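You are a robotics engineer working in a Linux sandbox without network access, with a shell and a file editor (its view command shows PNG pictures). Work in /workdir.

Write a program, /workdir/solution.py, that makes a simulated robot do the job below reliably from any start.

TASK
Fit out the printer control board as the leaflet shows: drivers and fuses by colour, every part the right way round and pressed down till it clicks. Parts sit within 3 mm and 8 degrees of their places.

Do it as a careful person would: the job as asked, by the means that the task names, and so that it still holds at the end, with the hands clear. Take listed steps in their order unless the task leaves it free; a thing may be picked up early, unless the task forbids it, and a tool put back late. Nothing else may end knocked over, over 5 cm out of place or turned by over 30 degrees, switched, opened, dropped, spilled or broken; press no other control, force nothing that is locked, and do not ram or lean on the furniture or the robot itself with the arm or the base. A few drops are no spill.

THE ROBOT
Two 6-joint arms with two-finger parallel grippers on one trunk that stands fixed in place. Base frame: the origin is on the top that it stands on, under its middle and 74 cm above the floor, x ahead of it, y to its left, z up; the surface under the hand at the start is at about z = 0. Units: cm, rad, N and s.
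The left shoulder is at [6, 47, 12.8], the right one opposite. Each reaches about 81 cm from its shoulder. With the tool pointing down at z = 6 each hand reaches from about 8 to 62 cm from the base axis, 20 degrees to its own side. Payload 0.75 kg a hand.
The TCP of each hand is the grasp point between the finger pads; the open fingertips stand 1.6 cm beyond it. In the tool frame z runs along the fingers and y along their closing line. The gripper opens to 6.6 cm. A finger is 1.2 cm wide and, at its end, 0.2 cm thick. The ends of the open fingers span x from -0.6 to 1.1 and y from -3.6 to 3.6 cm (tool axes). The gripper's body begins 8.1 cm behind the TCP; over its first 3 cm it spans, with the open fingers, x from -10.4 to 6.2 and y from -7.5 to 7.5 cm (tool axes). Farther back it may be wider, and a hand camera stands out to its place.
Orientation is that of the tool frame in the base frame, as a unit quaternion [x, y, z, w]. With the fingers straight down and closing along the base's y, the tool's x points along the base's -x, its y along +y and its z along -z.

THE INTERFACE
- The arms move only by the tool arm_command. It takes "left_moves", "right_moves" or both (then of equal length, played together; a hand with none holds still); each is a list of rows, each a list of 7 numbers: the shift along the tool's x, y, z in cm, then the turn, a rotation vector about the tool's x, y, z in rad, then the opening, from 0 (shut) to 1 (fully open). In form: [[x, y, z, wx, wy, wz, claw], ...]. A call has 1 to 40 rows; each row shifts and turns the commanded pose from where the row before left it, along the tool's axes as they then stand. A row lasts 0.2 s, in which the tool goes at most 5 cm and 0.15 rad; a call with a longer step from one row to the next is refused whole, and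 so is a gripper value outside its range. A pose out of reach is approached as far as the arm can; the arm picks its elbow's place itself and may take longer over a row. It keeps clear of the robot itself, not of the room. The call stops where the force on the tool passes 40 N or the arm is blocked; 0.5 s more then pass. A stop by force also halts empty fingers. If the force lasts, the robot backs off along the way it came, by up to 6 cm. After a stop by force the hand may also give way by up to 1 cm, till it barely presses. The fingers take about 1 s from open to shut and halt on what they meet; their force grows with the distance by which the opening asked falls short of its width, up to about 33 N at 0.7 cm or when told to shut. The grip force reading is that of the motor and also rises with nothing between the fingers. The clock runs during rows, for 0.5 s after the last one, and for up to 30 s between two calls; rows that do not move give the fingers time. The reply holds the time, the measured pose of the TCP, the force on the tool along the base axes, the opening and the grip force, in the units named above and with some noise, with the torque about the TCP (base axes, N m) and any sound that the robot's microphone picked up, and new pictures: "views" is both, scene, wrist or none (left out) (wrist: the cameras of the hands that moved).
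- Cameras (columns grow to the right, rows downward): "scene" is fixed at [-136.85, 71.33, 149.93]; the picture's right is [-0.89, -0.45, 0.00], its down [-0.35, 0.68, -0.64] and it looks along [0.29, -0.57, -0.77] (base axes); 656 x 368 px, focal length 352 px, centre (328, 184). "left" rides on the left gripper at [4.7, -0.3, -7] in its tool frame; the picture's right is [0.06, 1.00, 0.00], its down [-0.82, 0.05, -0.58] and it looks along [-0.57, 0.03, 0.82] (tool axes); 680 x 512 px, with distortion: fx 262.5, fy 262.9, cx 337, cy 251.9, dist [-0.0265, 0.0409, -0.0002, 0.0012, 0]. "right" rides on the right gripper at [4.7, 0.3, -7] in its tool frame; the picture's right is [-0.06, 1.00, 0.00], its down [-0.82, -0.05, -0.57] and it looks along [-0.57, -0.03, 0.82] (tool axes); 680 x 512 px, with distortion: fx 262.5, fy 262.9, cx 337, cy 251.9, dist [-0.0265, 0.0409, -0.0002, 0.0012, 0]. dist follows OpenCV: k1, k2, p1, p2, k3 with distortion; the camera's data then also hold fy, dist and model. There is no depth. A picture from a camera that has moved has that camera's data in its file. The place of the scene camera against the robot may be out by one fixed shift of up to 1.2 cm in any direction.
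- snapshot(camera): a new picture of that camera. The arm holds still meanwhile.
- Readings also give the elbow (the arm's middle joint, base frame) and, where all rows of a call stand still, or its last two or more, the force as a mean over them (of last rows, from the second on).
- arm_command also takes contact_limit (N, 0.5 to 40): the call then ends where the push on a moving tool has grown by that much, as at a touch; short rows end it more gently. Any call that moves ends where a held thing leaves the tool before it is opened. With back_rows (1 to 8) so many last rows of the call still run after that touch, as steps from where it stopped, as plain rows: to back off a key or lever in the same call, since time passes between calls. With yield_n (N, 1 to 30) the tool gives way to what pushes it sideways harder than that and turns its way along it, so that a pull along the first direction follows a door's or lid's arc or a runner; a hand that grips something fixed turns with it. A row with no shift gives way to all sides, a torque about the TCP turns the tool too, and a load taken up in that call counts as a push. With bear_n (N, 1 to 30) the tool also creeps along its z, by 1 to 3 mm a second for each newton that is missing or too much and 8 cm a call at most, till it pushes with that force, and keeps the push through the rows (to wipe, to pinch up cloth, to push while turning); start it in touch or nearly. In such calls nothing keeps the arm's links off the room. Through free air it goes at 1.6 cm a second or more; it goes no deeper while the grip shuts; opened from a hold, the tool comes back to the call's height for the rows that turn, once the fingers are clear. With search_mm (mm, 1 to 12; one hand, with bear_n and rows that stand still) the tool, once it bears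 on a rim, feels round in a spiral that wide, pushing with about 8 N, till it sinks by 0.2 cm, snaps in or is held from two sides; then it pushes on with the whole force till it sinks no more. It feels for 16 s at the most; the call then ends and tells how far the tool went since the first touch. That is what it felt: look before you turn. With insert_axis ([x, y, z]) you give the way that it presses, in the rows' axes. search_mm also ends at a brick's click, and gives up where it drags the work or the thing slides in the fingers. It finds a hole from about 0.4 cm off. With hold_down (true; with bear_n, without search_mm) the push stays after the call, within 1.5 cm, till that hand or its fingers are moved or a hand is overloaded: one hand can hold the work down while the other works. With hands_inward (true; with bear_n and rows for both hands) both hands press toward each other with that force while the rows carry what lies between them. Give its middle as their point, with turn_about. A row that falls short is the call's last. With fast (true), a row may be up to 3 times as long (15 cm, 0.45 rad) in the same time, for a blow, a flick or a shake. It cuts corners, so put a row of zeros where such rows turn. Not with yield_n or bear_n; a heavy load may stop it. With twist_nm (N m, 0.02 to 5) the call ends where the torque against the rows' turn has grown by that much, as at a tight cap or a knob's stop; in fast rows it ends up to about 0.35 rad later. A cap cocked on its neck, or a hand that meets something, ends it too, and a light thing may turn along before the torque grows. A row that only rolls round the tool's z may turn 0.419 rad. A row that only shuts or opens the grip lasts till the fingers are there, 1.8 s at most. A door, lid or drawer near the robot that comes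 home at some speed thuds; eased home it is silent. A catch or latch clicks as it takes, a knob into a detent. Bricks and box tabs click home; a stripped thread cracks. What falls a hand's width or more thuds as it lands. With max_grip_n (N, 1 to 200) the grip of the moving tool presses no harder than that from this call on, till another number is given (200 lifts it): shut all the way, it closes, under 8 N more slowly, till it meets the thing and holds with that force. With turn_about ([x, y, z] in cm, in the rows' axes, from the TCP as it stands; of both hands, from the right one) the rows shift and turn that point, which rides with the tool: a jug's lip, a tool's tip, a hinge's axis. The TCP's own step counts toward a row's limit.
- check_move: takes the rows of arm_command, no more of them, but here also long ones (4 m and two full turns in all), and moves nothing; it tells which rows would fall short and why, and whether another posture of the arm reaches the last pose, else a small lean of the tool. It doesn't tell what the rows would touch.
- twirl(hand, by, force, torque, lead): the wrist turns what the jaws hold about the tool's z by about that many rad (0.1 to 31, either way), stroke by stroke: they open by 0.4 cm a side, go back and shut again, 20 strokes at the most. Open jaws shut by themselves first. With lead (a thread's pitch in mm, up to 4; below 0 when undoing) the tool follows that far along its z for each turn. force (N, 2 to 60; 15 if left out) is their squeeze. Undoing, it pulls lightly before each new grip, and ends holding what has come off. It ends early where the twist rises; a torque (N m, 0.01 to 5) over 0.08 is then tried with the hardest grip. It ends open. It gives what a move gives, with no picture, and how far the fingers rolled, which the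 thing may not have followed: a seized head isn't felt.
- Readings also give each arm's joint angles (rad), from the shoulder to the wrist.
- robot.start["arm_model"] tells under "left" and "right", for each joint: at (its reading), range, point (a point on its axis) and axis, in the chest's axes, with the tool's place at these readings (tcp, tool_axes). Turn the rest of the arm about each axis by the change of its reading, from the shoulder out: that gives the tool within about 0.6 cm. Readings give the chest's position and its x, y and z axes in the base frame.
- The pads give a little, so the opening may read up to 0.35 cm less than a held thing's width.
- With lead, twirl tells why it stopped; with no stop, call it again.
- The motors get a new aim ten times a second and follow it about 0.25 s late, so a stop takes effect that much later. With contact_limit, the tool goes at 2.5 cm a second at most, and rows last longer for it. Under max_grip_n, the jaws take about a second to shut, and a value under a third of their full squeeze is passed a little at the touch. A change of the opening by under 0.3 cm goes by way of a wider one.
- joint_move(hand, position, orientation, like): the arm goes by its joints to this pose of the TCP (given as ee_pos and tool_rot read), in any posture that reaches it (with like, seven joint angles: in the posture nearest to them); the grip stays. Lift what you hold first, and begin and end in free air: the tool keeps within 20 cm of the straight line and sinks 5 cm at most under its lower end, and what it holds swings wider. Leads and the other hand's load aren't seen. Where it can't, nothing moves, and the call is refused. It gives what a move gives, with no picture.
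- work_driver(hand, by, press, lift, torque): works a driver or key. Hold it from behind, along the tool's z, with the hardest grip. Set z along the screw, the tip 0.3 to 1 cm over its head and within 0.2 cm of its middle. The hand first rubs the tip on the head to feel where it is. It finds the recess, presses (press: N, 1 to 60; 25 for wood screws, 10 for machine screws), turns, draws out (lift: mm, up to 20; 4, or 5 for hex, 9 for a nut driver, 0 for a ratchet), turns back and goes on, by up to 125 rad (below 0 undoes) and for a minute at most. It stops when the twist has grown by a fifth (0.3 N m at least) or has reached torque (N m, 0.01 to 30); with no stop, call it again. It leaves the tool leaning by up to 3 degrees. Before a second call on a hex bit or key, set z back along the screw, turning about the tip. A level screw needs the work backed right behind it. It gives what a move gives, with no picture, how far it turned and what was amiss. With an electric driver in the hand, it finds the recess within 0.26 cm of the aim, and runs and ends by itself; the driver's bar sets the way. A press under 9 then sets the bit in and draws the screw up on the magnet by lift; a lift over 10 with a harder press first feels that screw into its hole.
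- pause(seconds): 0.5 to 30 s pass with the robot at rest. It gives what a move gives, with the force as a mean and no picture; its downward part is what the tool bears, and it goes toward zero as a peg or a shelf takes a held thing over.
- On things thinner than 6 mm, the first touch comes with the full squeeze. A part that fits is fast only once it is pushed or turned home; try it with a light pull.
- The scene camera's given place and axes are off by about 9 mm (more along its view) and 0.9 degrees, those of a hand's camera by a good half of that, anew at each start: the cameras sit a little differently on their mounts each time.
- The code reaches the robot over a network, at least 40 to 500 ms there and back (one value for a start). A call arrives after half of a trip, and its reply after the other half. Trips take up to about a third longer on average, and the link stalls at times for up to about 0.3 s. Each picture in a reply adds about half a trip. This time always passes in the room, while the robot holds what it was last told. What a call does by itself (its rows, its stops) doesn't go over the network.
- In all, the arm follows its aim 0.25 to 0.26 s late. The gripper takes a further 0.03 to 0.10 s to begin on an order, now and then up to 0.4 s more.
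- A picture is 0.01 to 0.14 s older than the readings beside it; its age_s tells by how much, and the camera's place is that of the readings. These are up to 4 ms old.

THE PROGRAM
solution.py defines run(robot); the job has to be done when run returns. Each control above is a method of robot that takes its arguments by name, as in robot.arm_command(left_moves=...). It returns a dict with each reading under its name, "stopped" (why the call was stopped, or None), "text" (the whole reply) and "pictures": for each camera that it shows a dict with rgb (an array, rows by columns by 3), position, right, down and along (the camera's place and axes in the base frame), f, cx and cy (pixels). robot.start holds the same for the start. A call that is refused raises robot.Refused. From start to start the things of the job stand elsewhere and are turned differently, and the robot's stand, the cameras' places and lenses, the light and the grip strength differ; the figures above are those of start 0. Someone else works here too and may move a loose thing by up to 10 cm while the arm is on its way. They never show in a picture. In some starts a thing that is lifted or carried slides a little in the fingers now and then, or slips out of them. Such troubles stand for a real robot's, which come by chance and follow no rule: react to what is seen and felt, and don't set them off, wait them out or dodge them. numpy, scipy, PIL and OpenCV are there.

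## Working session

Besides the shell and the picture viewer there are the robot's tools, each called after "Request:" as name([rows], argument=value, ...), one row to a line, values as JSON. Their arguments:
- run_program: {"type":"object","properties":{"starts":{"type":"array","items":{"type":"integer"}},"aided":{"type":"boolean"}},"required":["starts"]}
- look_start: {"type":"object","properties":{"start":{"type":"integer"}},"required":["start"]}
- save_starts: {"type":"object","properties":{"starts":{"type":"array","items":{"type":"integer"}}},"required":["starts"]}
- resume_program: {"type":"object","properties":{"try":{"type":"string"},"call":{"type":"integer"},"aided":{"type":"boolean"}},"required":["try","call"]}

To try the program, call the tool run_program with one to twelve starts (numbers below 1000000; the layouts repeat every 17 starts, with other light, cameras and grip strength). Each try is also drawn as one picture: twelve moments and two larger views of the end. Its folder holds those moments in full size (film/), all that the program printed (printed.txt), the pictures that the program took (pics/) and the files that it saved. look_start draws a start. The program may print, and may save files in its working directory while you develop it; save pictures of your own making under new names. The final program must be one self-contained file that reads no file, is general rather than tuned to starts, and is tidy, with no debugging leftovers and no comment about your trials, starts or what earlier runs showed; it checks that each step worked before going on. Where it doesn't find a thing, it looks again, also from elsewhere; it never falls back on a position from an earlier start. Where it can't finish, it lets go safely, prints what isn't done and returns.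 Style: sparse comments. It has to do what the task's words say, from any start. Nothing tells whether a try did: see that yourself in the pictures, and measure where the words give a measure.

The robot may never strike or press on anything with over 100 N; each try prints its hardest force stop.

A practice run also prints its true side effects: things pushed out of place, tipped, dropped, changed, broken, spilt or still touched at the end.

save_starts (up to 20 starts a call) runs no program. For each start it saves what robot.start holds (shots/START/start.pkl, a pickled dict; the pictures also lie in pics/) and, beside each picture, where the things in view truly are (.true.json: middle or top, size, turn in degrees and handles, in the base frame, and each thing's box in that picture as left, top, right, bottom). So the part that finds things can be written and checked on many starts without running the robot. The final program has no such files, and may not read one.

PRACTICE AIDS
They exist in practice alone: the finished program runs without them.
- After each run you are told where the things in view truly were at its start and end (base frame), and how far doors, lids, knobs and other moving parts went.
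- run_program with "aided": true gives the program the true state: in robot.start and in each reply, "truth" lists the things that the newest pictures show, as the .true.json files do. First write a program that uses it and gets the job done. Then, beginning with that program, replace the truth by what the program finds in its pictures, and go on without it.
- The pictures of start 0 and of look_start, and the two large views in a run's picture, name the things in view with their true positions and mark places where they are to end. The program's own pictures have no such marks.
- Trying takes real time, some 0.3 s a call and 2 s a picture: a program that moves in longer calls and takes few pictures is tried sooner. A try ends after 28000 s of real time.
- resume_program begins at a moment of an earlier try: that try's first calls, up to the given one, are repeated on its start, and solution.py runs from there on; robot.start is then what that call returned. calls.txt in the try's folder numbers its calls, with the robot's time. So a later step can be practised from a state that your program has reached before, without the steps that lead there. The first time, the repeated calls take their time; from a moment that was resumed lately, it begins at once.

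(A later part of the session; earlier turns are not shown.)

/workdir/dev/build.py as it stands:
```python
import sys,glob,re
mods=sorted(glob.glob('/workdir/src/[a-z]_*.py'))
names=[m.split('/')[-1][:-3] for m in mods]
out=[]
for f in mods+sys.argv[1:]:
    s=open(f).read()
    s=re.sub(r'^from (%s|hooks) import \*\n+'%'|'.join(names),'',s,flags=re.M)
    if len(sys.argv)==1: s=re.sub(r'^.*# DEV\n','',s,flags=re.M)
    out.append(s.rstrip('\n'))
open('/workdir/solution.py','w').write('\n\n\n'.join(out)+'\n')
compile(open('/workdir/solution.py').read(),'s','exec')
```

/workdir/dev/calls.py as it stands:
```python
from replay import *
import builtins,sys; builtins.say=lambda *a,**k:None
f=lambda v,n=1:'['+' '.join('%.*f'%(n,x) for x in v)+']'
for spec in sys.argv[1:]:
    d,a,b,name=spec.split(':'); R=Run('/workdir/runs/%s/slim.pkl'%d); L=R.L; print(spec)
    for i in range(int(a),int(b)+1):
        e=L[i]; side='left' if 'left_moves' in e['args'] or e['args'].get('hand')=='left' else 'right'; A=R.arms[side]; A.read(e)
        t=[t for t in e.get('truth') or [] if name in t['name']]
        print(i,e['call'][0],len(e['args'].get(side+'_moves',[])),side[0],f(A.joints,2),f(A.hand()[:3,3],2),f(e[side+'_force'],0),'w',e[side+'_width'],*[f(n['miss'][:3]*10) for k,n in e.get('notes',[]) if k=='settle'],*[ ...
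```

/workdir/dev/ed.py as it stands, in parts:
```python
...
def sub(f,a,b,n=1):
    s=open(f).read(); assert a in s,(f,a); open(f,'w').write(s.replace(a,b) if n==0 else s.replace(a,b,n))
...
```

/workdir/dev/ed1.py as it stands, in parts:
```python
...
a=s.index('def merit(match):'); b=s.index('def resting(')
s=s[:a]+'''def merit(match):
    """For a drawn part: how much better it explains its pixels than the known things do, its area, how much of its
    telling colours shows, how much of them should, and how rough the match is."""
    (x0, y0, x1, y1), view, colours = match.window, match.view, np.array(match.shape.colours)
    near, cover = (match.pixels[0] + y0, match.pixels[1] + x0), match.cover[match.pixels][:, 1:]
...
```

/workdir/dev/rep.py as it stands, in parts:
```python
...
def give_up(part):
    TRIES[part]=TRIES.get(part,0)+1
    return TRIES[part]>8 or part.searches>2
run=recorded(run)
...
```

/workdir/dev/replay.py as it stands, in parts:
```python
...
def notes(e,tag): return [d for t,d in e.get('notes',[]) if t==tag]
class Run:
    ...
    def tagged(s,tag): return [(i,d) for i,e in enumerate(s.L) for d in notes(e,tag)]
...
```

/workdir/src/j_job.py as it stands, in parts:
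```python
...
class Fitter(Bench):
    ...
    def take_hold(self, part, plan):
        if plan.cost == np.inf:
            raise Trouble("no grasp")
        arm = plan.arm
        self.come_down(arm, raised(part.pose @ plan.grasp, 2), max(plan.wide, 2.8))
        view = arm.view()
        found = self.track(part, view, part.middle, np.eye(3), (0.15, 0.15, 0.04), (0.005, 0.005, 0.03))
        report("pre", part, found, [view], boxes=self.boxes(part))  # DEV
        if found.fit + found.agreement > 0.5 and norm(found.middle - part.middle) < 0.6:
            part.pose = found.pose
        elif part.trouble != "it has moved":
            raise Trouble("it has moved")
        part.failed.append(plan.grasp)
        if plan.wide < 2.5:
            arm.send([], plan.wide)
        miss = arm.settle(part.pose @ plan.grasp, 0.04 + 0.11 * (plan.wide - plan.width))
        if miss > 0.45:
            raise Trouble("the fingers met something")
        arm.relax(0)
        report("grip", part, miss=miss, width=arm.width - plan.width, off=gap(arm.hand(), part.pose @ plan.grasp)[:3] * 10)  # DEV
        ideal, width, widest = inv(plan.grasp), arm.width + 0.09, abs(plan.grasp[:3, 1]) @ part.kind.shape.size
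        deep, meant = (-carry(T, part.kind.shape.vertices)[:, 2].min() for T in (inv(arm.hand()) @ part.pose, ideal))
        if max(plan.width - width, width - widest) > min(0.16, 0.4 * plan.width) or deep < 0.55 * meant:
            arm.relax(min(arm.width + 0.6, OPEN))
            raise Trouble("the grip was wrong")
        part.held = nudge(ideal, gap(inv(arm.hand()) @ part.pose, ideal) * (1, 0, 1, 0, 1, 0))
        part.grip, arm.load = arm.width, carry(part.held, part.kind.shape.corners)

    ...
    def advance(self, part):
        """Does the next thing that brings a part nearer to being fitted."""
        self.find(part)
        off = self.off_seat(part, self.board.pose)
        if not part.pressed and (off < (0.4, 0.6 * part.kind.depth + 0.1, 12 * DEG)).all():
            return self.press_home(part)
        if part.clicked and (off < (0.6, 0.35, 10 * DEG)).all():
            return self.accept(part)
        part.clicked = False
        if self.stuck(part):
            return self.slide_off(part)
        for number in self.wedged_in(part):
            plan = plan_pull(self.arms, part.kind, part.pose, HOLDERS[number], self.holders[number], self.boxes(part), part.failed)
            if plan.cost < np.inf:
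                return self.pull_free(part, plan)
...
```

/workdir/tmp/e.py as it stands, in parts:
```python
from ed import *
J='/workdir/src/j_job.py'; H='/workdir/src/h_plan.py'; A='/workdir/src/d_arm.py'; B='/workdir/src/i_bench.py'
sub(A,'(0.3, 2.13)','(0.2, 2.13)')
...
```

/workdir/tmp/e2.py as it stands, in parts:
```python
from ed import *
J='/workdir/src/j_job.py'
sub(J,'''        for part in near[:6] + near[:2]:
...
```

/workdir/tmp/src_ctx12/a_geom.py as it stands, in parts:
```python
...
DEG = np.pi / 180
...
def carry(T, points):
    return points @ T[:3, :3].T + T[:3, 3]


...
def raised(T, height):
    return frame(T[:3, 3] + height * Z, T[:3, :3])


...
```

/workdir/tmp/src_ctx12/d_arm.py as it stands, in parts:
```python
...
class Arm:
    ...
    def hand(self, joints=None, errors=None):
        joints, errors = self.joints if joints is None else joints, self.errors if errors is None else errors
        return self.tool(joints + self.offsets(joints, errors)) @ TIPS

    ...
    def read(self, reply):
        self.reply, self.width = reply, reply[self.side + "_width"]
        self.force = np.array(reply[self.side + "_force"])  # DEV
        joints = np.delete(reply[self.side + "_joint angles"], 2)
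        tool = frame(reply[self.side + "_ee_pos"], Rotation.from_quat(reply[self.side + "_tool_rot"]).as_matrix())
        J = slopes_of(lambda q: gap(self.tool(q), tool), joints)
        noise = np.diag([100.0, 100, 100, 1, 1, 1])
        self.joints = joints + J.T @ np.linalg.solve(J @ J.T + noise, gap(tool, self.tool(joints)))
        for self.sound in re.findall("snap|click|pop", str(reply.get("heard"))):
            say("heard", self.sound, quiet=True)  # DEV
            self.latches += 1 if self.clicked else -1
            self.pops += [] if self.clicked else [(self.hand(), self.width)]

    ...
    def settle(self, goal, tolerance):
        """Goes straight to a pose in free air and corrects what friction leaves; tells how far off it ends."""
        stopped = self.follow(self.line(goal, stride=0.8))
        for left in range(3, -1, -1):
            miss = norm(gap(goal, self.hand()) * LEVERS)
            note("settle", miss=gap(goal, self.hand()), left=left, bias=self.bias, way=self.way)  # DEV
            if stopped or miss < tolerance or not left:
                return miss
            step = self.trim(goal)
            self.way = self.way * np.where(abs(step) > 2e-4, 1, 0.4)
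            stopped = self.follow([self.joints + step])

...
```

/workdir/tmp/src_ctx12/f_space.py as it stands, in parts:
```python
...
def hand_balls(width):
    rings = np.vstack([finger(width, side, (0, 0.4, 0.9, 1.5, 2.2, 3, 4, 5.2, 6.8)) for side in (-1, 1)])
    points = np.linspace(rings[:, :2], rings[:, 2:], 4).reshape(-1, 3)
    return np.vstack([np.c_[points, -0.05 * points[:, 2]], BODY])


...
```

```bash
cd /workdir; cat > tmp/q9.py <<'EOF'
from replay import *
from f_space import hand_balls
import builtins; builtins.say=lambda *a,**k:None
rows=[]
for d in sorted(glob.glob('/workdir/runs/03[07]*')):
    R=Run(d+'/slim.pkl'); L=R.L
    for i,n in R.tagged('pre'):
        side=list(k for k in('left','right') if k+'_moves' in L[i]['args'])[0]; a=R.arms[side]; S=[]
        for j in range(i+1,min(i+7,len(L))):
            s=notes(L[j],'settle')
            if s:
                a.read(L[j]); low=carry(a.hand(),hand_balls(a.width)[:,:3])[:,2].min()
                S.append((low*10,s[0]['miss'][2]*10,L[j][side+'_force'][2]))
            elif S: break
        if S: rows.append((d[-2:],i,n['kind'],(n['found']-n['pose'])[2,3]*10,np.arccos(-a.hand()[2,2])/DEG,L[i][side+'_force'][2],S))
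print(len(rows))
for r in rows:
    if max(s[2] for s in r[6])>9.5 or r[6][0][0]+r[6][0][1]<0: print('%s %d %-10s dz%.1f l%d F0 %d'%r[:6],' '.join('(%.1f %.1f F%d)'%s for s in r[6]))
for k in ('driver','fuse','sink','plug','radio','relay'):
    v=[r[3] for r in rows if k in r[2]]; print(k,len(v),'%.2f %.2f'%(np.mean(v),np.std(v)))
EOF
./py tmp/q9.py | cut -c1-130
```

```text
417
44 379 brown fuse dz-0.2 l14 F0 4 (1.1 -1.2 F5) (-0.5 0.4 F7)
44 396 brown fuse dz-0.9 l44 F0 4 (1.5 -2.6 F6) (1.4 -2.4 F9) (1.3 -2.2 F12) (1.3 -2.3 F13)
45 522 heat sink  dz0.5 l14 F0 2 (35.0 -2.0 F8) (34.7 -1.7 F9) (34.5 -1.5 F7) (34.4 -1.5 F10)
45 786 red fuse   dz-0.2 l14 F0 5 (0.7 -0.2 F6) (0.3 0.2 F9) (0.4 0.1 F9) (0.3 0.1 F10)
45 852 wide plug  dz-0.7 l37 F0 3 (2.5 -1.9 F5) (1.3 -0.7 F9) (1.4 -0.9 F8) (1.4 -0.9 F12)
46 394 brown fuse dz-0.1 l45 F0 4 (0.7 -1.0 F10)
46 417 red fuse   dz-0.8 l45 F0 5 (1.5 -2.6 F7) (1.4 -2.5 F18) (1.4 -2.4 F22) (1.4 -2.4 F24)
46 458 blue fuse  dz0.4 l53 F0 3 (0.6 -0.7 F4) (0.6 -0.8 F7) (0.6 -0.8 F5) (0.5 -0.8 F6)
47 267 radio      dz-1.0 l41 F0 4 (14.3 -1.9 F5) (13.7 -1.4 F9) (13.5 -1.1 F8) (13.5 -1.1 F12)
47 321 brown fuse dz-0.9 l46 F0 5 (1.3 -2.1 F12) (1.3 -2.1 F24)
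47 359 red fuse   dz0.2 l45 F0 4 (1.0 -1.2 F5)
47 402 blue fuse  dz0.4 l55 F0 4 (3.0 -3.4 F8) (3.0 -3.5 F9) (3.0 -3.5 F11) (3.0 -3.6 F11)
48 144 pink driver dz0.1 l30 F0 4 (0.9 -0.6 F8) (0.8 -0.5 F11) (0.9 -0.6 F13) (0.8 -0.6 F12)
48 163 pink driver dz-0.4 l36 F0 4 (1.2 -1.5 F6) (0.6 -0.9 F5) (0.2 -0.4 F6) (0.1 -0.3 F7)
48 485 pink driver dz-0.4 l44 F0 4 (-0.4 -0.1 F5) (-0.4 -0.1 F6) (-0.4 -0.1 F8) (-0.4 -0.1 F8)
48 656 red fuse   dz-1.3 l44 F0 4 (0.7 -1.8 F15) (0.6 -1.7 F23) (0.6 -1.7 F31) (0.5 -1.6 F35)
48 669 red fuse   dz-0.8 l52 F0 5 (1.0 -1.6 F4) (0.1 -0.8 F7) (0.2 -0.8 F12) (0.0 -0.7 F14)
48 681 red fuse   dz-0.9 l44 F0 4 (0.9 -1.6 F13) (0.8 -1.6 F22) (0.7 -1.5 F27) (0.7 -1.5 F32)
49 337 brown fuse dz-0.3 l44 F0 4 (0.1 -0.8 F5)
49 358 red fuse   dz-0.1 l1 F0 5 (8.7 -2.1 F8) (6.1 0.7 F10) (6.0 0.7 F11) (6.0 0.7 F13)
49 378 red fuse   dz-0.3 l45 F0 5 (0.4 -1.2 F8) (0.4 -1.2 F7) (0.4 -1.2 F9) (0.4 -1.2 F9)
49 418 blue fuse  dz-0.5 l45 F0 4 (0.5 -1.6 F8) (0.5 -1.6 F10) (0.4 -1.6 F10) (0.5 -1.6 F11)
50 275 brown fuse dz0.3 l46 F0 5 (2.6 -2.0 F5) (2.5 -1.8 F7) (2.6 -2.0 F6) (2.5 -1.8 F9)
50 326 red fuse   dz-0.7 l44 F0 5 (1.2 -2.1 F6) (1.2 -2.1 F7) (1.1 -2.0 F7) (1.0 -2.0 F7)
50 350 blue fuse  dz-0.1 l41 F0 6 (1.6 -1.6 F13) (1.4 -1.6 F20) (1.5 -1.6 F26) (1.4 -1.5 F26)
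51 28 blue fuse  dz-0.1 l0 F0 4 (21.5 -1.5 F11) (21.5 -1.5 F15)
63 359 red fuse   dz-0.5 l45 F0 4 (1.7 -2.1 F7) (1.7 -2.0 F10) (1.6 -2.2 F10) (1.6 -2.1 F15)
63 399 blue fuse  dz0.4 l52 F0 3 (1.6 -1.8 F3) (0.7 -0.9 F1)
64 246 brown fuse dz-0.4 l44 F0 4 (1.6 -2.1 F5) (1.5 -2.1 F20) (1.4 -2.0 F17) (1.4 -1.9 F20)
64 286 red fuse   dz0.0 l45 F0 5 (0.8 -1.2 F7) (0.7 -1.1 F3)
64 316 blue fuse  dz-0.2 l30 F0 5 (1.8 -1.5 F9) (1.7 -1.5 F6) (1.7 -1.5 F5) (1.7 -1.6 F4)
65 139 pink driver dz-0.5 l51 F0 6 (11.3 -11.8 F15) (3.0 -3.6 F8) (0.3 -0.8 F7) (0.3 -0.6 F5)
65 149 pink driver dz0.3 l43 F0 3 (14.9 -12.6 F14) (10.9 -8.4 F17) (10.8 -8.3 F17) (8.8 -6.3 F12)
65 159 pink driver dz-0.5 l52 F0 2 (13.1 -13.3 F13) (2.9 -3.3 F7) (0.1 -0.4 F7) (0.1 -0.3 F5)
65 169 pink driver dz0.4 l44 F0 4 (9.4 -6.9 F10) (3.2 -0.4 F4) (4.2 -1.5 F7) (3.2 -0.5 F5)
65 179 pink driver dz-0.5 l52 F0 2 (11.1 -11.3 F11) (3.3 -3.7 F8) (0.6 -0.8 F6) (-0.1 -0.1 F5)
65 189 pink driver dz0.2 l44 F0 3 (10.0 -8.0 F12) (5.2 -3.1 F9) (1.9 0.4 F6) (2.3 -0.1 F4)
65 376 red fuse   dz-1.3 l44 F0 4 (0.9 -2.0 F12) (0.9 -2.0 F12) (0.7 -1.8 F26) (0.6 -1.7 F32)
65 389 red fuse   dz-1.2 l45 F0 5 (0.9 -1.9 F15) (0.8 -1.8 F23) (0.8 -1.8 F26) (0.8 -1.8 F30)
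66 28 brown fuse dz0.3 l1 F0 4 (20.7 -4.5 F14) (20.4 -4.3 F17) (20.3 -4.2 F19) (20.3 -4.2 F22)
66 394 blue fuse  dz-0.0 l51 F0 4 (0.4 -0.5 F4) (0.6 -0.6 F1)
67 277 brown fuse dz-0.4 l44 F0 5 (1.3 -1.5 F12)
67 306 red fuse   dz-1.0 l44 F0 4 (0.8 -1.8 F14) (0.8 -1.7 F12) (0.8 -1.7 F14) (0.8 -1.7 F15)
67 330 blue fuse  dz-0.1 l46 F0 5 (0.7 -1.7 F7) (0.6 -1.6 F3) (0.6 -1.5 F4) (0.5 -1.4 F3)
68 150 pink driver dz-0.6 l37 F0 4 (1.4 -1.7 F6)
68 325 brown fuse dz-0.6 l44 F0 3 (1.3 -1.4 F4) (1.0 -1.2 F5) (1.0 -1.2 F3) (1.0 -1.2 F1)
69 373 brown fuse dz-0.8 l44 F0 5 (1.2 -2.1 F12) (1.0 -1.9 F15) (1.3 -2.0 F19) (1.2 -2.0 F30)
70 426 blue fuse  dz-0.5 l51 F0 3 (-0.8 -0.7 F4)
70 471 blue fuse  dz-0.9 l0 F0 4 (-1.0 0.3 F4)
70 486 blue fuse  dz-0.7 l51 F0 3 (-0.7 -1.0 F4) (-1.7 0.0 F2)
71 269 brown fuse dz-1.2 l43 F0 2 (1.7 -3.3 F5) (1.6 -3.2 F4) (1.7 -3.3 F5) (1.5 -3.1 F4)
71 301 brown fuse dz-1.4 l43 F0 4 (1.6 -3.5 F5) (1.5 -3.2 F4) (1.5 -3.2 F5) (1.4 -3.1 F4)
71 343 red fuse   dz-0.0 l52 F0 4 (0.2 -0.6 F4)
72 239 brown fuse dz-2.2 l37 F0 4 (1.1 -2.2 F15) (1.2 -2.4 F16) (1.1 -2.4 F16) (1.1 -2.4 F20)
driver 113 0.24 0.50
fuse 91 -0.06 0.67
sink 91 0.22 0.43
plug 40 0.02 0.66
radio 22 -0.15 0.94
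relay 24 0.14 0.41
```

```bash
cd /workdir; cat > tmp/e5.py <<'EOF'
from ed import *
J='/workdir/src/j_job.py'; D='/workdir/src/d_arm.py'
sub(D,'''        self.reply, self.width = reply, reply[self.side + "_width"]
        self.force = np.array(reply[self.side + "_force"])  # DEV
''','''        self.reply, self.width, self.force = reply, reply[self.side + "_width"], np.array(reply[self.side + "_force"])
''')
sub(D,'''"""Goes straight to a pose in free air and corrects what friction leaves; tells how far off it ends."""''','''"""Goes straight to a pose and, unless it touches down, corrects what friction leaves; tells how far off it ends."""''')
sub(D,'if stopped or miss < tolerance or not left:','if stopped or miss < tolerance or not left or self.force[2] > 10:')
sub(J,'''            part.pose = found.pose
        elif part.trouble''','''            part.pose = raised(found.pose, max((part.middle - found.middle)[2] - 0.04, 0))
        elif part.trouble''')
EOF
./py tmp/e5.py; awk '$1>=297 && $1<=325' runs/037_start65/out.txt | cut -c1-170; ./py dev/calls.py 037_start65:305:319:radio;  awk '$1>=141 && $1<=170' runs/037_start66/out.txt | cut -c1-170; ./py dev/calls.py 037_start66:152:168:pink
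```

```text
297 exam radio fit 0.65 a 0.95 d [-0.2 0.2 1.2] 1 lead 2.19 B 2.53 at [35.4 -30.8 0.7] t1 err [0.1 1.1 -1.1] T0 y1
297 rival -0.01 [np.str_('black'), np.str_('black')]
297 plan radio right 3.53 tip [0.0 0.0 6.2] dir [0.0 0.0 -1.0] w 2.58 3.68
300 pre radio fit 0.43 a 0.97 d [-0.3 0.3 -1.7] 0 err [-0.2 1.4 -2.8] T0 y1
303 grip radio miss 0.11 width -0.07 off [0.7 0.4 0.3]
304 held radio fit 0.50 a 0.85 d [-0.1 0.8 0.3] 0 err [-0.5 2.2 -2.5] T1 y1
307 held radio fit 1.10 a 0.94 d [2.2 -0.2 -2.2] 1 err [0.7 -0.3 -4.9] T2 y0
307 hover radio board [-0.3 0.3 0.4]
308 poise radio miss [-0.4 0.4 -4.2 0.3]
309 poise radio miss [1.2 1.7 -2.9 -0.4]
310 poise radio miss [0.2 0.1 -2.9 0.0]
311 down radio miss [-0.6 0.5 -1.1 0.3]
312 press 11 0.54 [0.2 0.1] [4.2 4.5 13.2] False
313 press 17 0.77 [0.3 0.3] [0.1 -0.9 18.6] False
314 press 23 1.02 [0.3 0.2] [-0.6 -0.1 22.1] False
315 press 29 1.22 [0.2 0.3] [1.8 1.6 27.0] False
315 pressed radio miss [-0.4 0.7 0.1 0.4] click False
320 exam radio fit 0.05 a 0.16 d [5.9 -9.9 -8.5] 98 lead 0.42 B 0.45 at [27.6 -11.7 1.4] t90 err [-83.0 -9.1 5.8] T42 y-167
037_start65:305:319:radio
305 a 21 r [0.99 0.31 1.71 0.12 1.12 0.97] [26.72 -10.70 4.66] [-1 -2 5] w 2.51 ([27.0, -10.7, 5.0], 2, -90.0)  
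306 j 0 r [0.99 0.31 1.71 0.12 1.13 0.97] [26.77 -10.75 4.69] [-4 -7 -3] w 2.51 ([27.0, -10.7, 5.0], 2, -90.0)  
307 a 5 r [0.99 0.33 1.71 0.12 1.10 0.97] [26.97 -10.68 3.73] [2 2 6] w 2.51 ([27.2, -10.7, 4.1], 2, -90.0)  
308 a 7 r [0.99 0.34 1.72 0.13 1.10 0.96] [26.74 -10.69 3.41] [1 1 2] w 2.51 ([27.0, -10.7, 3.7], 2, -90.0)  
309 a 7 r [0.99 0.34 1.72 0.13 1.10 0.95] [26.59 -10.82 3.29] [-1 1 2] w 2.51 ([26.9, -10.8, 3.6], 1, -89.0)  
310 a 7 r [0.98 0.34 1.72 0.14 1.09 0.96] [26.69 -10.67 3.28] [-3 -5 1] w 2.51 ([27.0, -10.7, 3.6], 2, -90.0)  
311 a 8 r [0.98 0.36 1.72 0.13 1.08 0.96] [26.76 -10.69 2.51] [-2 -4 4] w 2.51 ([27.0, -10.7, 2.8], 1, -90.0)  
312 a 4 r [0.98 0.36 1.72 0.13 1.08 0.96] [26.74 -10.70 2.46] [4 4 13] w 2.51 ([27.0, -10.7, 2.8], 1, -90.0)  
313 a 4 r [0.98 0.36 1.72 0.14 1.08 0.96] [26.74 -10.71 2.43] [0 -1 19] w 2.51 ([27.0, -10.7, 2.8], 1, -90.0)  
314 a 4 r [0.98 0.36 1.73 0.13 1.08 0.96] [26.74 -10.70 2.41] [-1 -0 22] w 2.51 ([27.0, -10.7, 2.8], 1, -90.0)  
315 a 4 r [0.98 0.36 1.73 0.13 1.08 0.96] [26.75 -10.72 2.39] [2 2 27] w 2.51 ([27.0, -10.7, 2.8], 1, -90.0)  
316 a 2 r [0.98 0.36 1.72 0.13 1.08 0.96] [26.75 -10.70 2.44] [-4 -6 2] w 2.51 ([27.0, -10.7, 2.8], 1, -90.0)  
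317 a 1 r [0.98 0.36 1.72 0.13 1.08 0.96] [26.79 -10.69 2.43] [0 -0 2] w 3.66 ([35.9, -10.8, 0.8], 43, -8.0)  
318 a 6 r [0.98 0.32 1.69 0.13 1.15 0.97] [26.88 -10.72 4.95] [0 1 -6] w 3.66 ([35.9, -10.8, 0.8], 42, -8.0)  
319 a 8 r [1.09 0.20 1.89 -0.12 0.88 0.88] [26.91 -10.74 5.30] [6 11 -2] w 6.56 ([35.9, -10.8, 0.8], 42, -8.0)  
141 exam pink driver fit 2.26 a 0.96 d [1.0 0.0 2.3] 2 lead 5.14 B 2.96 at [20.6 10.2 0.6] t1 err [0.7 0.2 -0.3] T0 y-0
141 plan pink driver right 4.03 tip [0.0 0.0 7.7] dir [0.0 0.1 -1.0] w 1.54 2.64
145 pre pink driver fit 2.03 a 0.95 d [-1.6 1.6 1.4] 0 err [-0.9 1.9 1.1] T0 y-1
147 grip pink driver miss 0.07 width -0.11 off [0.4 -0.1 -0.2]
148 held pink driver fit 1.62 a 0.77 d [0.3 1.4 0.9] 0 err [-0.4 1.6 1.5] T0 y-0
151 held pink driver fit 1.10 a 0.91 d [-0.6 0.0 0.6] 0 err [-1.6 1.1 1.5] T1 y-0
151 hover pink driver board [-0.6 0.4 1.5]
152 poise pink driver miss [1.8 2.4 -3.3 0.0]
153 poise pink driver miss [-0.3 -0.2 -3.1 -0.1]
154 down pink driver miss [0.4 -0.2 -0.5 0.1]
155 press 11 0.19 [0.1 -0.1] [3.4 8.2 14.8] False
156 press 17 0.25 [0.1 -0.1] [-0.9 -3.5 16.3] False
157 press 23 0.33 [0.3 -0.1] [-0.9 0.4 20.9] False
158 heard snap
158 press 29 0.35 [0.3 -0.2] [1.9 1.5 26.7] True
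158 pressed pink driver miss [0.7 -0.4 -0.2 0.4] click True
159 heard pop
160 heard snap
161 check pink driver fit 0.65 a 0.95 d [-1.6 0.2 3.0] 4 err [-3.4 0.8 4.8] T0 y-1
163 exam pink driver fit 0.87 a 0.97 d [0.2 0.0 -0.8] 3 lead 3.84 B 3.15 at [31.8 -5.8 2.4] t1 err [-3.3 0.8 4.0] T0 y-0
163 plan pink driver right 3.03 tip [0.0 0.0 7.1] dir [0.0 0.0 -1.0] w 1.54 2.64
166 pre pink driver fit 0.87 a 0.95 d [3.0 0.2 -0.1] 1 err [-0.3 0.9 3.9] T0 y-0
169 heard pop
169 grip pink driver miss 0.06 width -0.09 off [-0.1 -0.5 -0.5]
170 held pink driver fit 0.86 a 0.86 d [-1.1 0.0 -2.1] 0 err [-1.3 0.9 1.8] T2 y0
037_start66:152:168:pink
152 a 7 r [1.09 0.50 1.46 -0.19 1.10 1.15] [31.65 -6.06 3.18] [-2 -4 2] w 1.43 ([32.0, -6.2, 3.0], 1, -90.0)  
153 a 7 r [1.09 0.50 1.46 -0.20 1.09 1.15] [31.86 -5.81 3.16] [-3 -7 1] w 1.43 ([32.1, -5.9, 3.0], 1, -90.0)  
154 a 8 r [1.09 0.52 1.47 -0.19 1.08 1.16] [31.79 -5.80 2.30] [-7 -11 2] w 1.43 ([32.1, -5.9, 2.1], 1, -90.0)  
155 a 4 r [1.09 0.52 1.47 -0.19 1.08 1.16] [31.79 -5.79 2.28] [3 8 15] w 1.43 ([32.1, -5.9, 2.1], 1, -90.0)  
156 a 4 r [1.09 0.52 1.47 -0.19 1.07 1.16] [31.78 -5.79 2.27] [-1 -4 16] w 1.43 ([32.1, -5.9, 2.1], 0, -90.0)  
157 a 4 r [1.09 0.52 1.47 -0.19 1.07 1.15] [31.77 -5.79 2.26] [-1 0 21] w 1.43 ([32.1, -5.9, 2.1], 0, -90.0)  
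158 a 4 r [1.09 0.52 1.47 -0.19 1.07 1.16] [31.76 -5.78 2.26] [2 2 27] w 1.43 ([32.1, -5.9, 2.1], 0, -90.0)  snap
159 a 2 r [1.08 0.52 1.47 -0.19 1.08 1.16] [31.79 -5.81 2.28] [-1 -3 2] w 1.43 ([32.1, -5.9, 2.1], 0, -90.0)  pop
160 a 1 r [1.08 0.52 1.47 -0.19 1.08 1.15] [31.77 -5.88 2.27] [-4 -8 1] w 2.65 ([32.1, -5.9, 2.0], 0, -90.0)  snap
161 a 6 r [1.08 0.49 1.44 -0.18 1.15 1.14] [31.62 -5.90 4.67] [1 0 -8] w 2.65 ([32.1, -5.9, 2.0], 0, -90.0)  
162 a 6 r [1.14 0.44 1.51 -0.32 1.06 1.26] [31.59 -5.67 5.35] [7 16 -2] w 6.57 ([32.1, -5.9, 2.0], 0, -90.0)  
163 a 21 r [0.94 0.45 1.49 0.21 1.09 -1.25] [31.71 -5.99 5.15] [-6 -7 -1] w 6.57 ([32.1, -5.9, 2.0], 0, -90.0)  
164 a 13 r [1.04 0.51 1.37 -0.04 1.24 -2.09] [31.83 -5.82 5.68] [-8 -14 -2] w 2.76 ([32.1, -5.9, 2.0], 0, -90.0)  
165 j 0 r [1.04 0.51 1.37 -0.04 1.24 -2.09] [31.82 -5.82 5.69] [-1 -1 -2] w 2.76 ([32.1, -5.9, 2.0], 0, -90.0)  
166 a 5 r [1.04 0.52 1.38 -0.04 1.21 -2.09] [31.86 -5.75 4.71] [2 2 4] w 2.76 ([32.1, -5.9, 2.0], 0, -90.0)  
167 a 6 r [1.04 0.55 1.41 -0.06 1.17 -2.09] [31.94 -5.74 2.68] [2 2 5] w 2.76 [1.3 -0.7 -1.1] ([32.1, -5.9, 2.0], 0, -90.0)  
168 a 2 r [1.04 0.55 1.41 -0.06 1.16 -2.09] [32.06 -5.85 2.53] [3 8 2] w 2.76 [0.1 0.4 0.4] ([32.1, -5.9, 2.0], 0, -90.0)  
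```

```bash
cd /workdir; sed -i 's/(off < (0.6, 0.35, 10 \* DEG))/(off < (0.6, 0.6, 10 * DEG))/' src/j_job.py; awk '$1>=26 && $1<=63 || $1>=144 && $1<=162' runs/037_start69/out.txt | grep -v holder | cut -c1-140; ./py dev/calls.py 037_start69:30:34:pink 037_start69:44:48:pink 037_start69:56:63:pink | cut -d']' -f2-
```

```text
26 exam pink driver fit 1.89 a 0.97 d [1.0 -1.8 1.9] 3 lead 4.58 B 2.97 at [21.0 6.9 1.3] t1 err [-3.8 -1.6 0.3] T0 y0
26 slide pink driver left 3.70 tip [0.0 0.0 8.0] dir [-0.0 -0.0 -1.0] w 1.54 2.64 steps 6
29 pre pink driver fit 1.43 a 0.96 d [-0.5 -0.1 0.1] 0 err [-4.2 -1.6 0.4] T0 y0
31 grip pink driver miss 0.06 width -0.09 off [-0.2 0.4 0.3]
32 STOP stopped in row 4 (left hand): the held thing left the tool; the commanded pose is now the  [0.0 2.5 0.8]
33 drag 0 5 0.66 [0.2 0.6 0.0 0.1] 0.00
33 TROUBLE pink driver it is stuck
38 exam pink driver fit 1.80 a 0.96 d [-1.2 -9.4 -0.5] 17 lead 4.09 B 2.96 at [21.1 6.7 1.3] t1 err [-4.2 -0.3 0.2] T0 y0
38 exam pink driver fit 1.80 a 0.96 d [-0.0 -0.0 0.0] 0 lead 4.06 B 2.96 at [21.1 6.7 1.3] t1 err [-4.2 -0.4 0.3] T0 y0
38 slide pink driver left 4.21 tip [0.0 0.0 8.0] dir [-0.0 -0.0 -1.0] w 1.54 2.64 steps 9
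42 pre pink driver fit 1.61 a 0.95 d [0.4 -0.7 -0.1] 0 err [-3.8 -1.0 0.1] T0 y0
44 grip pink driver miss 0.10 width -0.11 off [0.3 -0.0 0.4]
45 drag 0 5 0.31 [-0.1 0.3 0.0 -0.0] 1.43
46 drag 2 5 0.24 [-0.1 0.3 0.0 -0.0] 1.43
47 STOP stopped in row 4 (left hand): the held thing left the tool; the commanded pose is now the  [-1.3 0.9 0.4]
48 drag 4 5 0.73 [0.4 0.6 0.1 0.1] 0.00
48 TROUBLE pink driver it is stuck
53 exam pink driver fit 1.69 a 0.97 d [-2.8 -7.3 -1.1] 3 lead 4.00 B 2.97 at [21.2 6.9 1.3] t1 err [-3.9 -1.5 0.2] T0 y-0
53 slide pink driver left 5.01 tip [0.0 0.0 8.1] dir [-0.0 -0.0 -1.0] w 2.03 3.13 steps 7
56 pre pink driver fit 1.45 a 0.96 d [0.0 0.1 -0.1] 0 err [-3.8 -1.3 0.1] T0 y0
58 grip pink driver miss 0.02 width -0.09 off [0.1 -0.1 0.1]
59 drag 0 5 0.65 [0.2 0.6 -0.0 -0.0] 1.94
60 drag 5 3 0.45 [0.3 0.4 -0.0 0.0] 1.94
62 STOP stopped in row 3 (left hand): the held thing left the tool; the commanded pose is now the  [1.2 -3.4 1.7]
63 TROUBLE pink driver stopped in row 3 (left hand): the held thing left the tool; 
144 exam pink driver fit 1.58 a 0.97 d [-3.1 -9.2 -7.0] 2 lead 3.56 B 2.97 at [21.1 7.1 1.3] t1 err [-4.7 -1.0 -0.0] T0 y-0
144 exam pink driver fit 1.58 a 0.97 d [-0.0 -0.0 0.0] 0 lead 3.58 B 2.97 at [21.1 7.1 1.3] t1 err [-4.7 -1.0 -0.0] T0 y-0
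144 slide pink driver left 5.25 tip [0.0 0.0 8.3] dir [-0.0 -0.0 -1.0] w 2.03 3.13 steps 6
147 pre pink driver fit 1.00 a 0.95 d [0.1 -0.5 -0.5] 0 err [-4.6 -1.4 -0.5] T0 y-0
149 grip pink driver miss 0.07 width -0.06 off [-0.1 -0.8 -0.4]
150 drag 0 5 0.28 [0.0 0.3 -0.0 -0.0] 1.97
151 drag 2 5 0.78 [0.2 0.8 -0.2 0.0] 1.97
037_start69:30:34:pink
 [20.99 6.99 1.65] [0 -1 4] w 2.8 [-0.1 -0.5 -0.4] ([21.4, 7.1, 1.3], 0, 77.0)  
 [20.96 6.98 1.64] [2 -4 -0] w 1.45 ([21.4, 7.1, 1.3], 2, 77.0)  
 [21.18 7.61 1.66] [0 2 1] w 0.0 ([21.5, 7.1, 1.3], 6, 76.0) stopped in row 4 (le 
 [21.17 7.60 1.67] [2 -6 -1] w 0.0 ([21.5, 7.2, 1.3], 6, 77.0)  
 [21.17 7.61 1.67] [1 -4 2] w 0.0 ([21.5, 7.2, 1.3], 5, 77.0)  
037_start69:44:48:pink
 [21.15 6.60 1.63] [1 -4 0] w 1.43 ([21.5, 6.7, 1.3], 1, 65.0)  
 [21.00 6.86 1.64] [4 -15 0] w 1.43 ([21.6, 6.9, 1.3], 1, 64.0)  
 [21.06 7.10 1.65] [2 -14 0] w 1.43 ([21.7, 7.1, 1.3], 2, 64.0)  
 [21.56 7.68 1.74] [-1 1 0] w 0.0 ([21.7, 7.2, 1.3], 1, 64.0) stopped in row 4 (le 
 [21.52 7.66 1.75] [1 -5 -1] w 0.0 ([21.7, 7.2, 1.3], 1, 64.0)  
037_start69:56:63:pink
 [21.22 6.92 3.71] [0 -1 6] w 3.12 ([21.6, 7.1, 1.3], 0, 68.0)  
 [21.20 6.97 1.59] [0 -1 4] w 3.12 [0.2 -0.0 -0.1] ([21.6, 7.1, 1.3], 0, 68.0)  
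 [21.23 6.96 1.60] [1 -5 0] w 1.94 ([21.6, 7.1, 1.3], 1, 68.0)  
 [21.46 7.57 1.58] [2 -11 -0] w 1.94 ([21.6, 7.1, 1.3], 2, 67.0)  
 [21.57 8.00 1.59] [6 -11 0] w 1.94 ([21.6, 7.2, 1.3], 2, 68.0)  
 [21.55 8.01 1.60] [1 -4 -0] w 1.94 ([21.6, 7.2, 1.3], 1, 68.0)  
 [21.45 8.01 2.64] [1 -3 2] w 0.01 ([21.6, 7.2, 1.3], 0, 68.0) stopped in row 3 (le 
 [21.44 8.01 2.63] [2 -6 -2] w 0.01 ([21.6, 7.2, 1.3], 0, 68.0)  
```

```bash
cd /workdir; ./py dev/build.py && ./py dev/lint.py; sed -i 's/TRIES\[part\]>8/TRIES[part]>11/' dev/rep.py; ./py dev/build.py dev/hooks.py dev/rep.py
```

```text
unused {'run'}
attrs? {'append', 'update'}
lines 2228 longest 132
```

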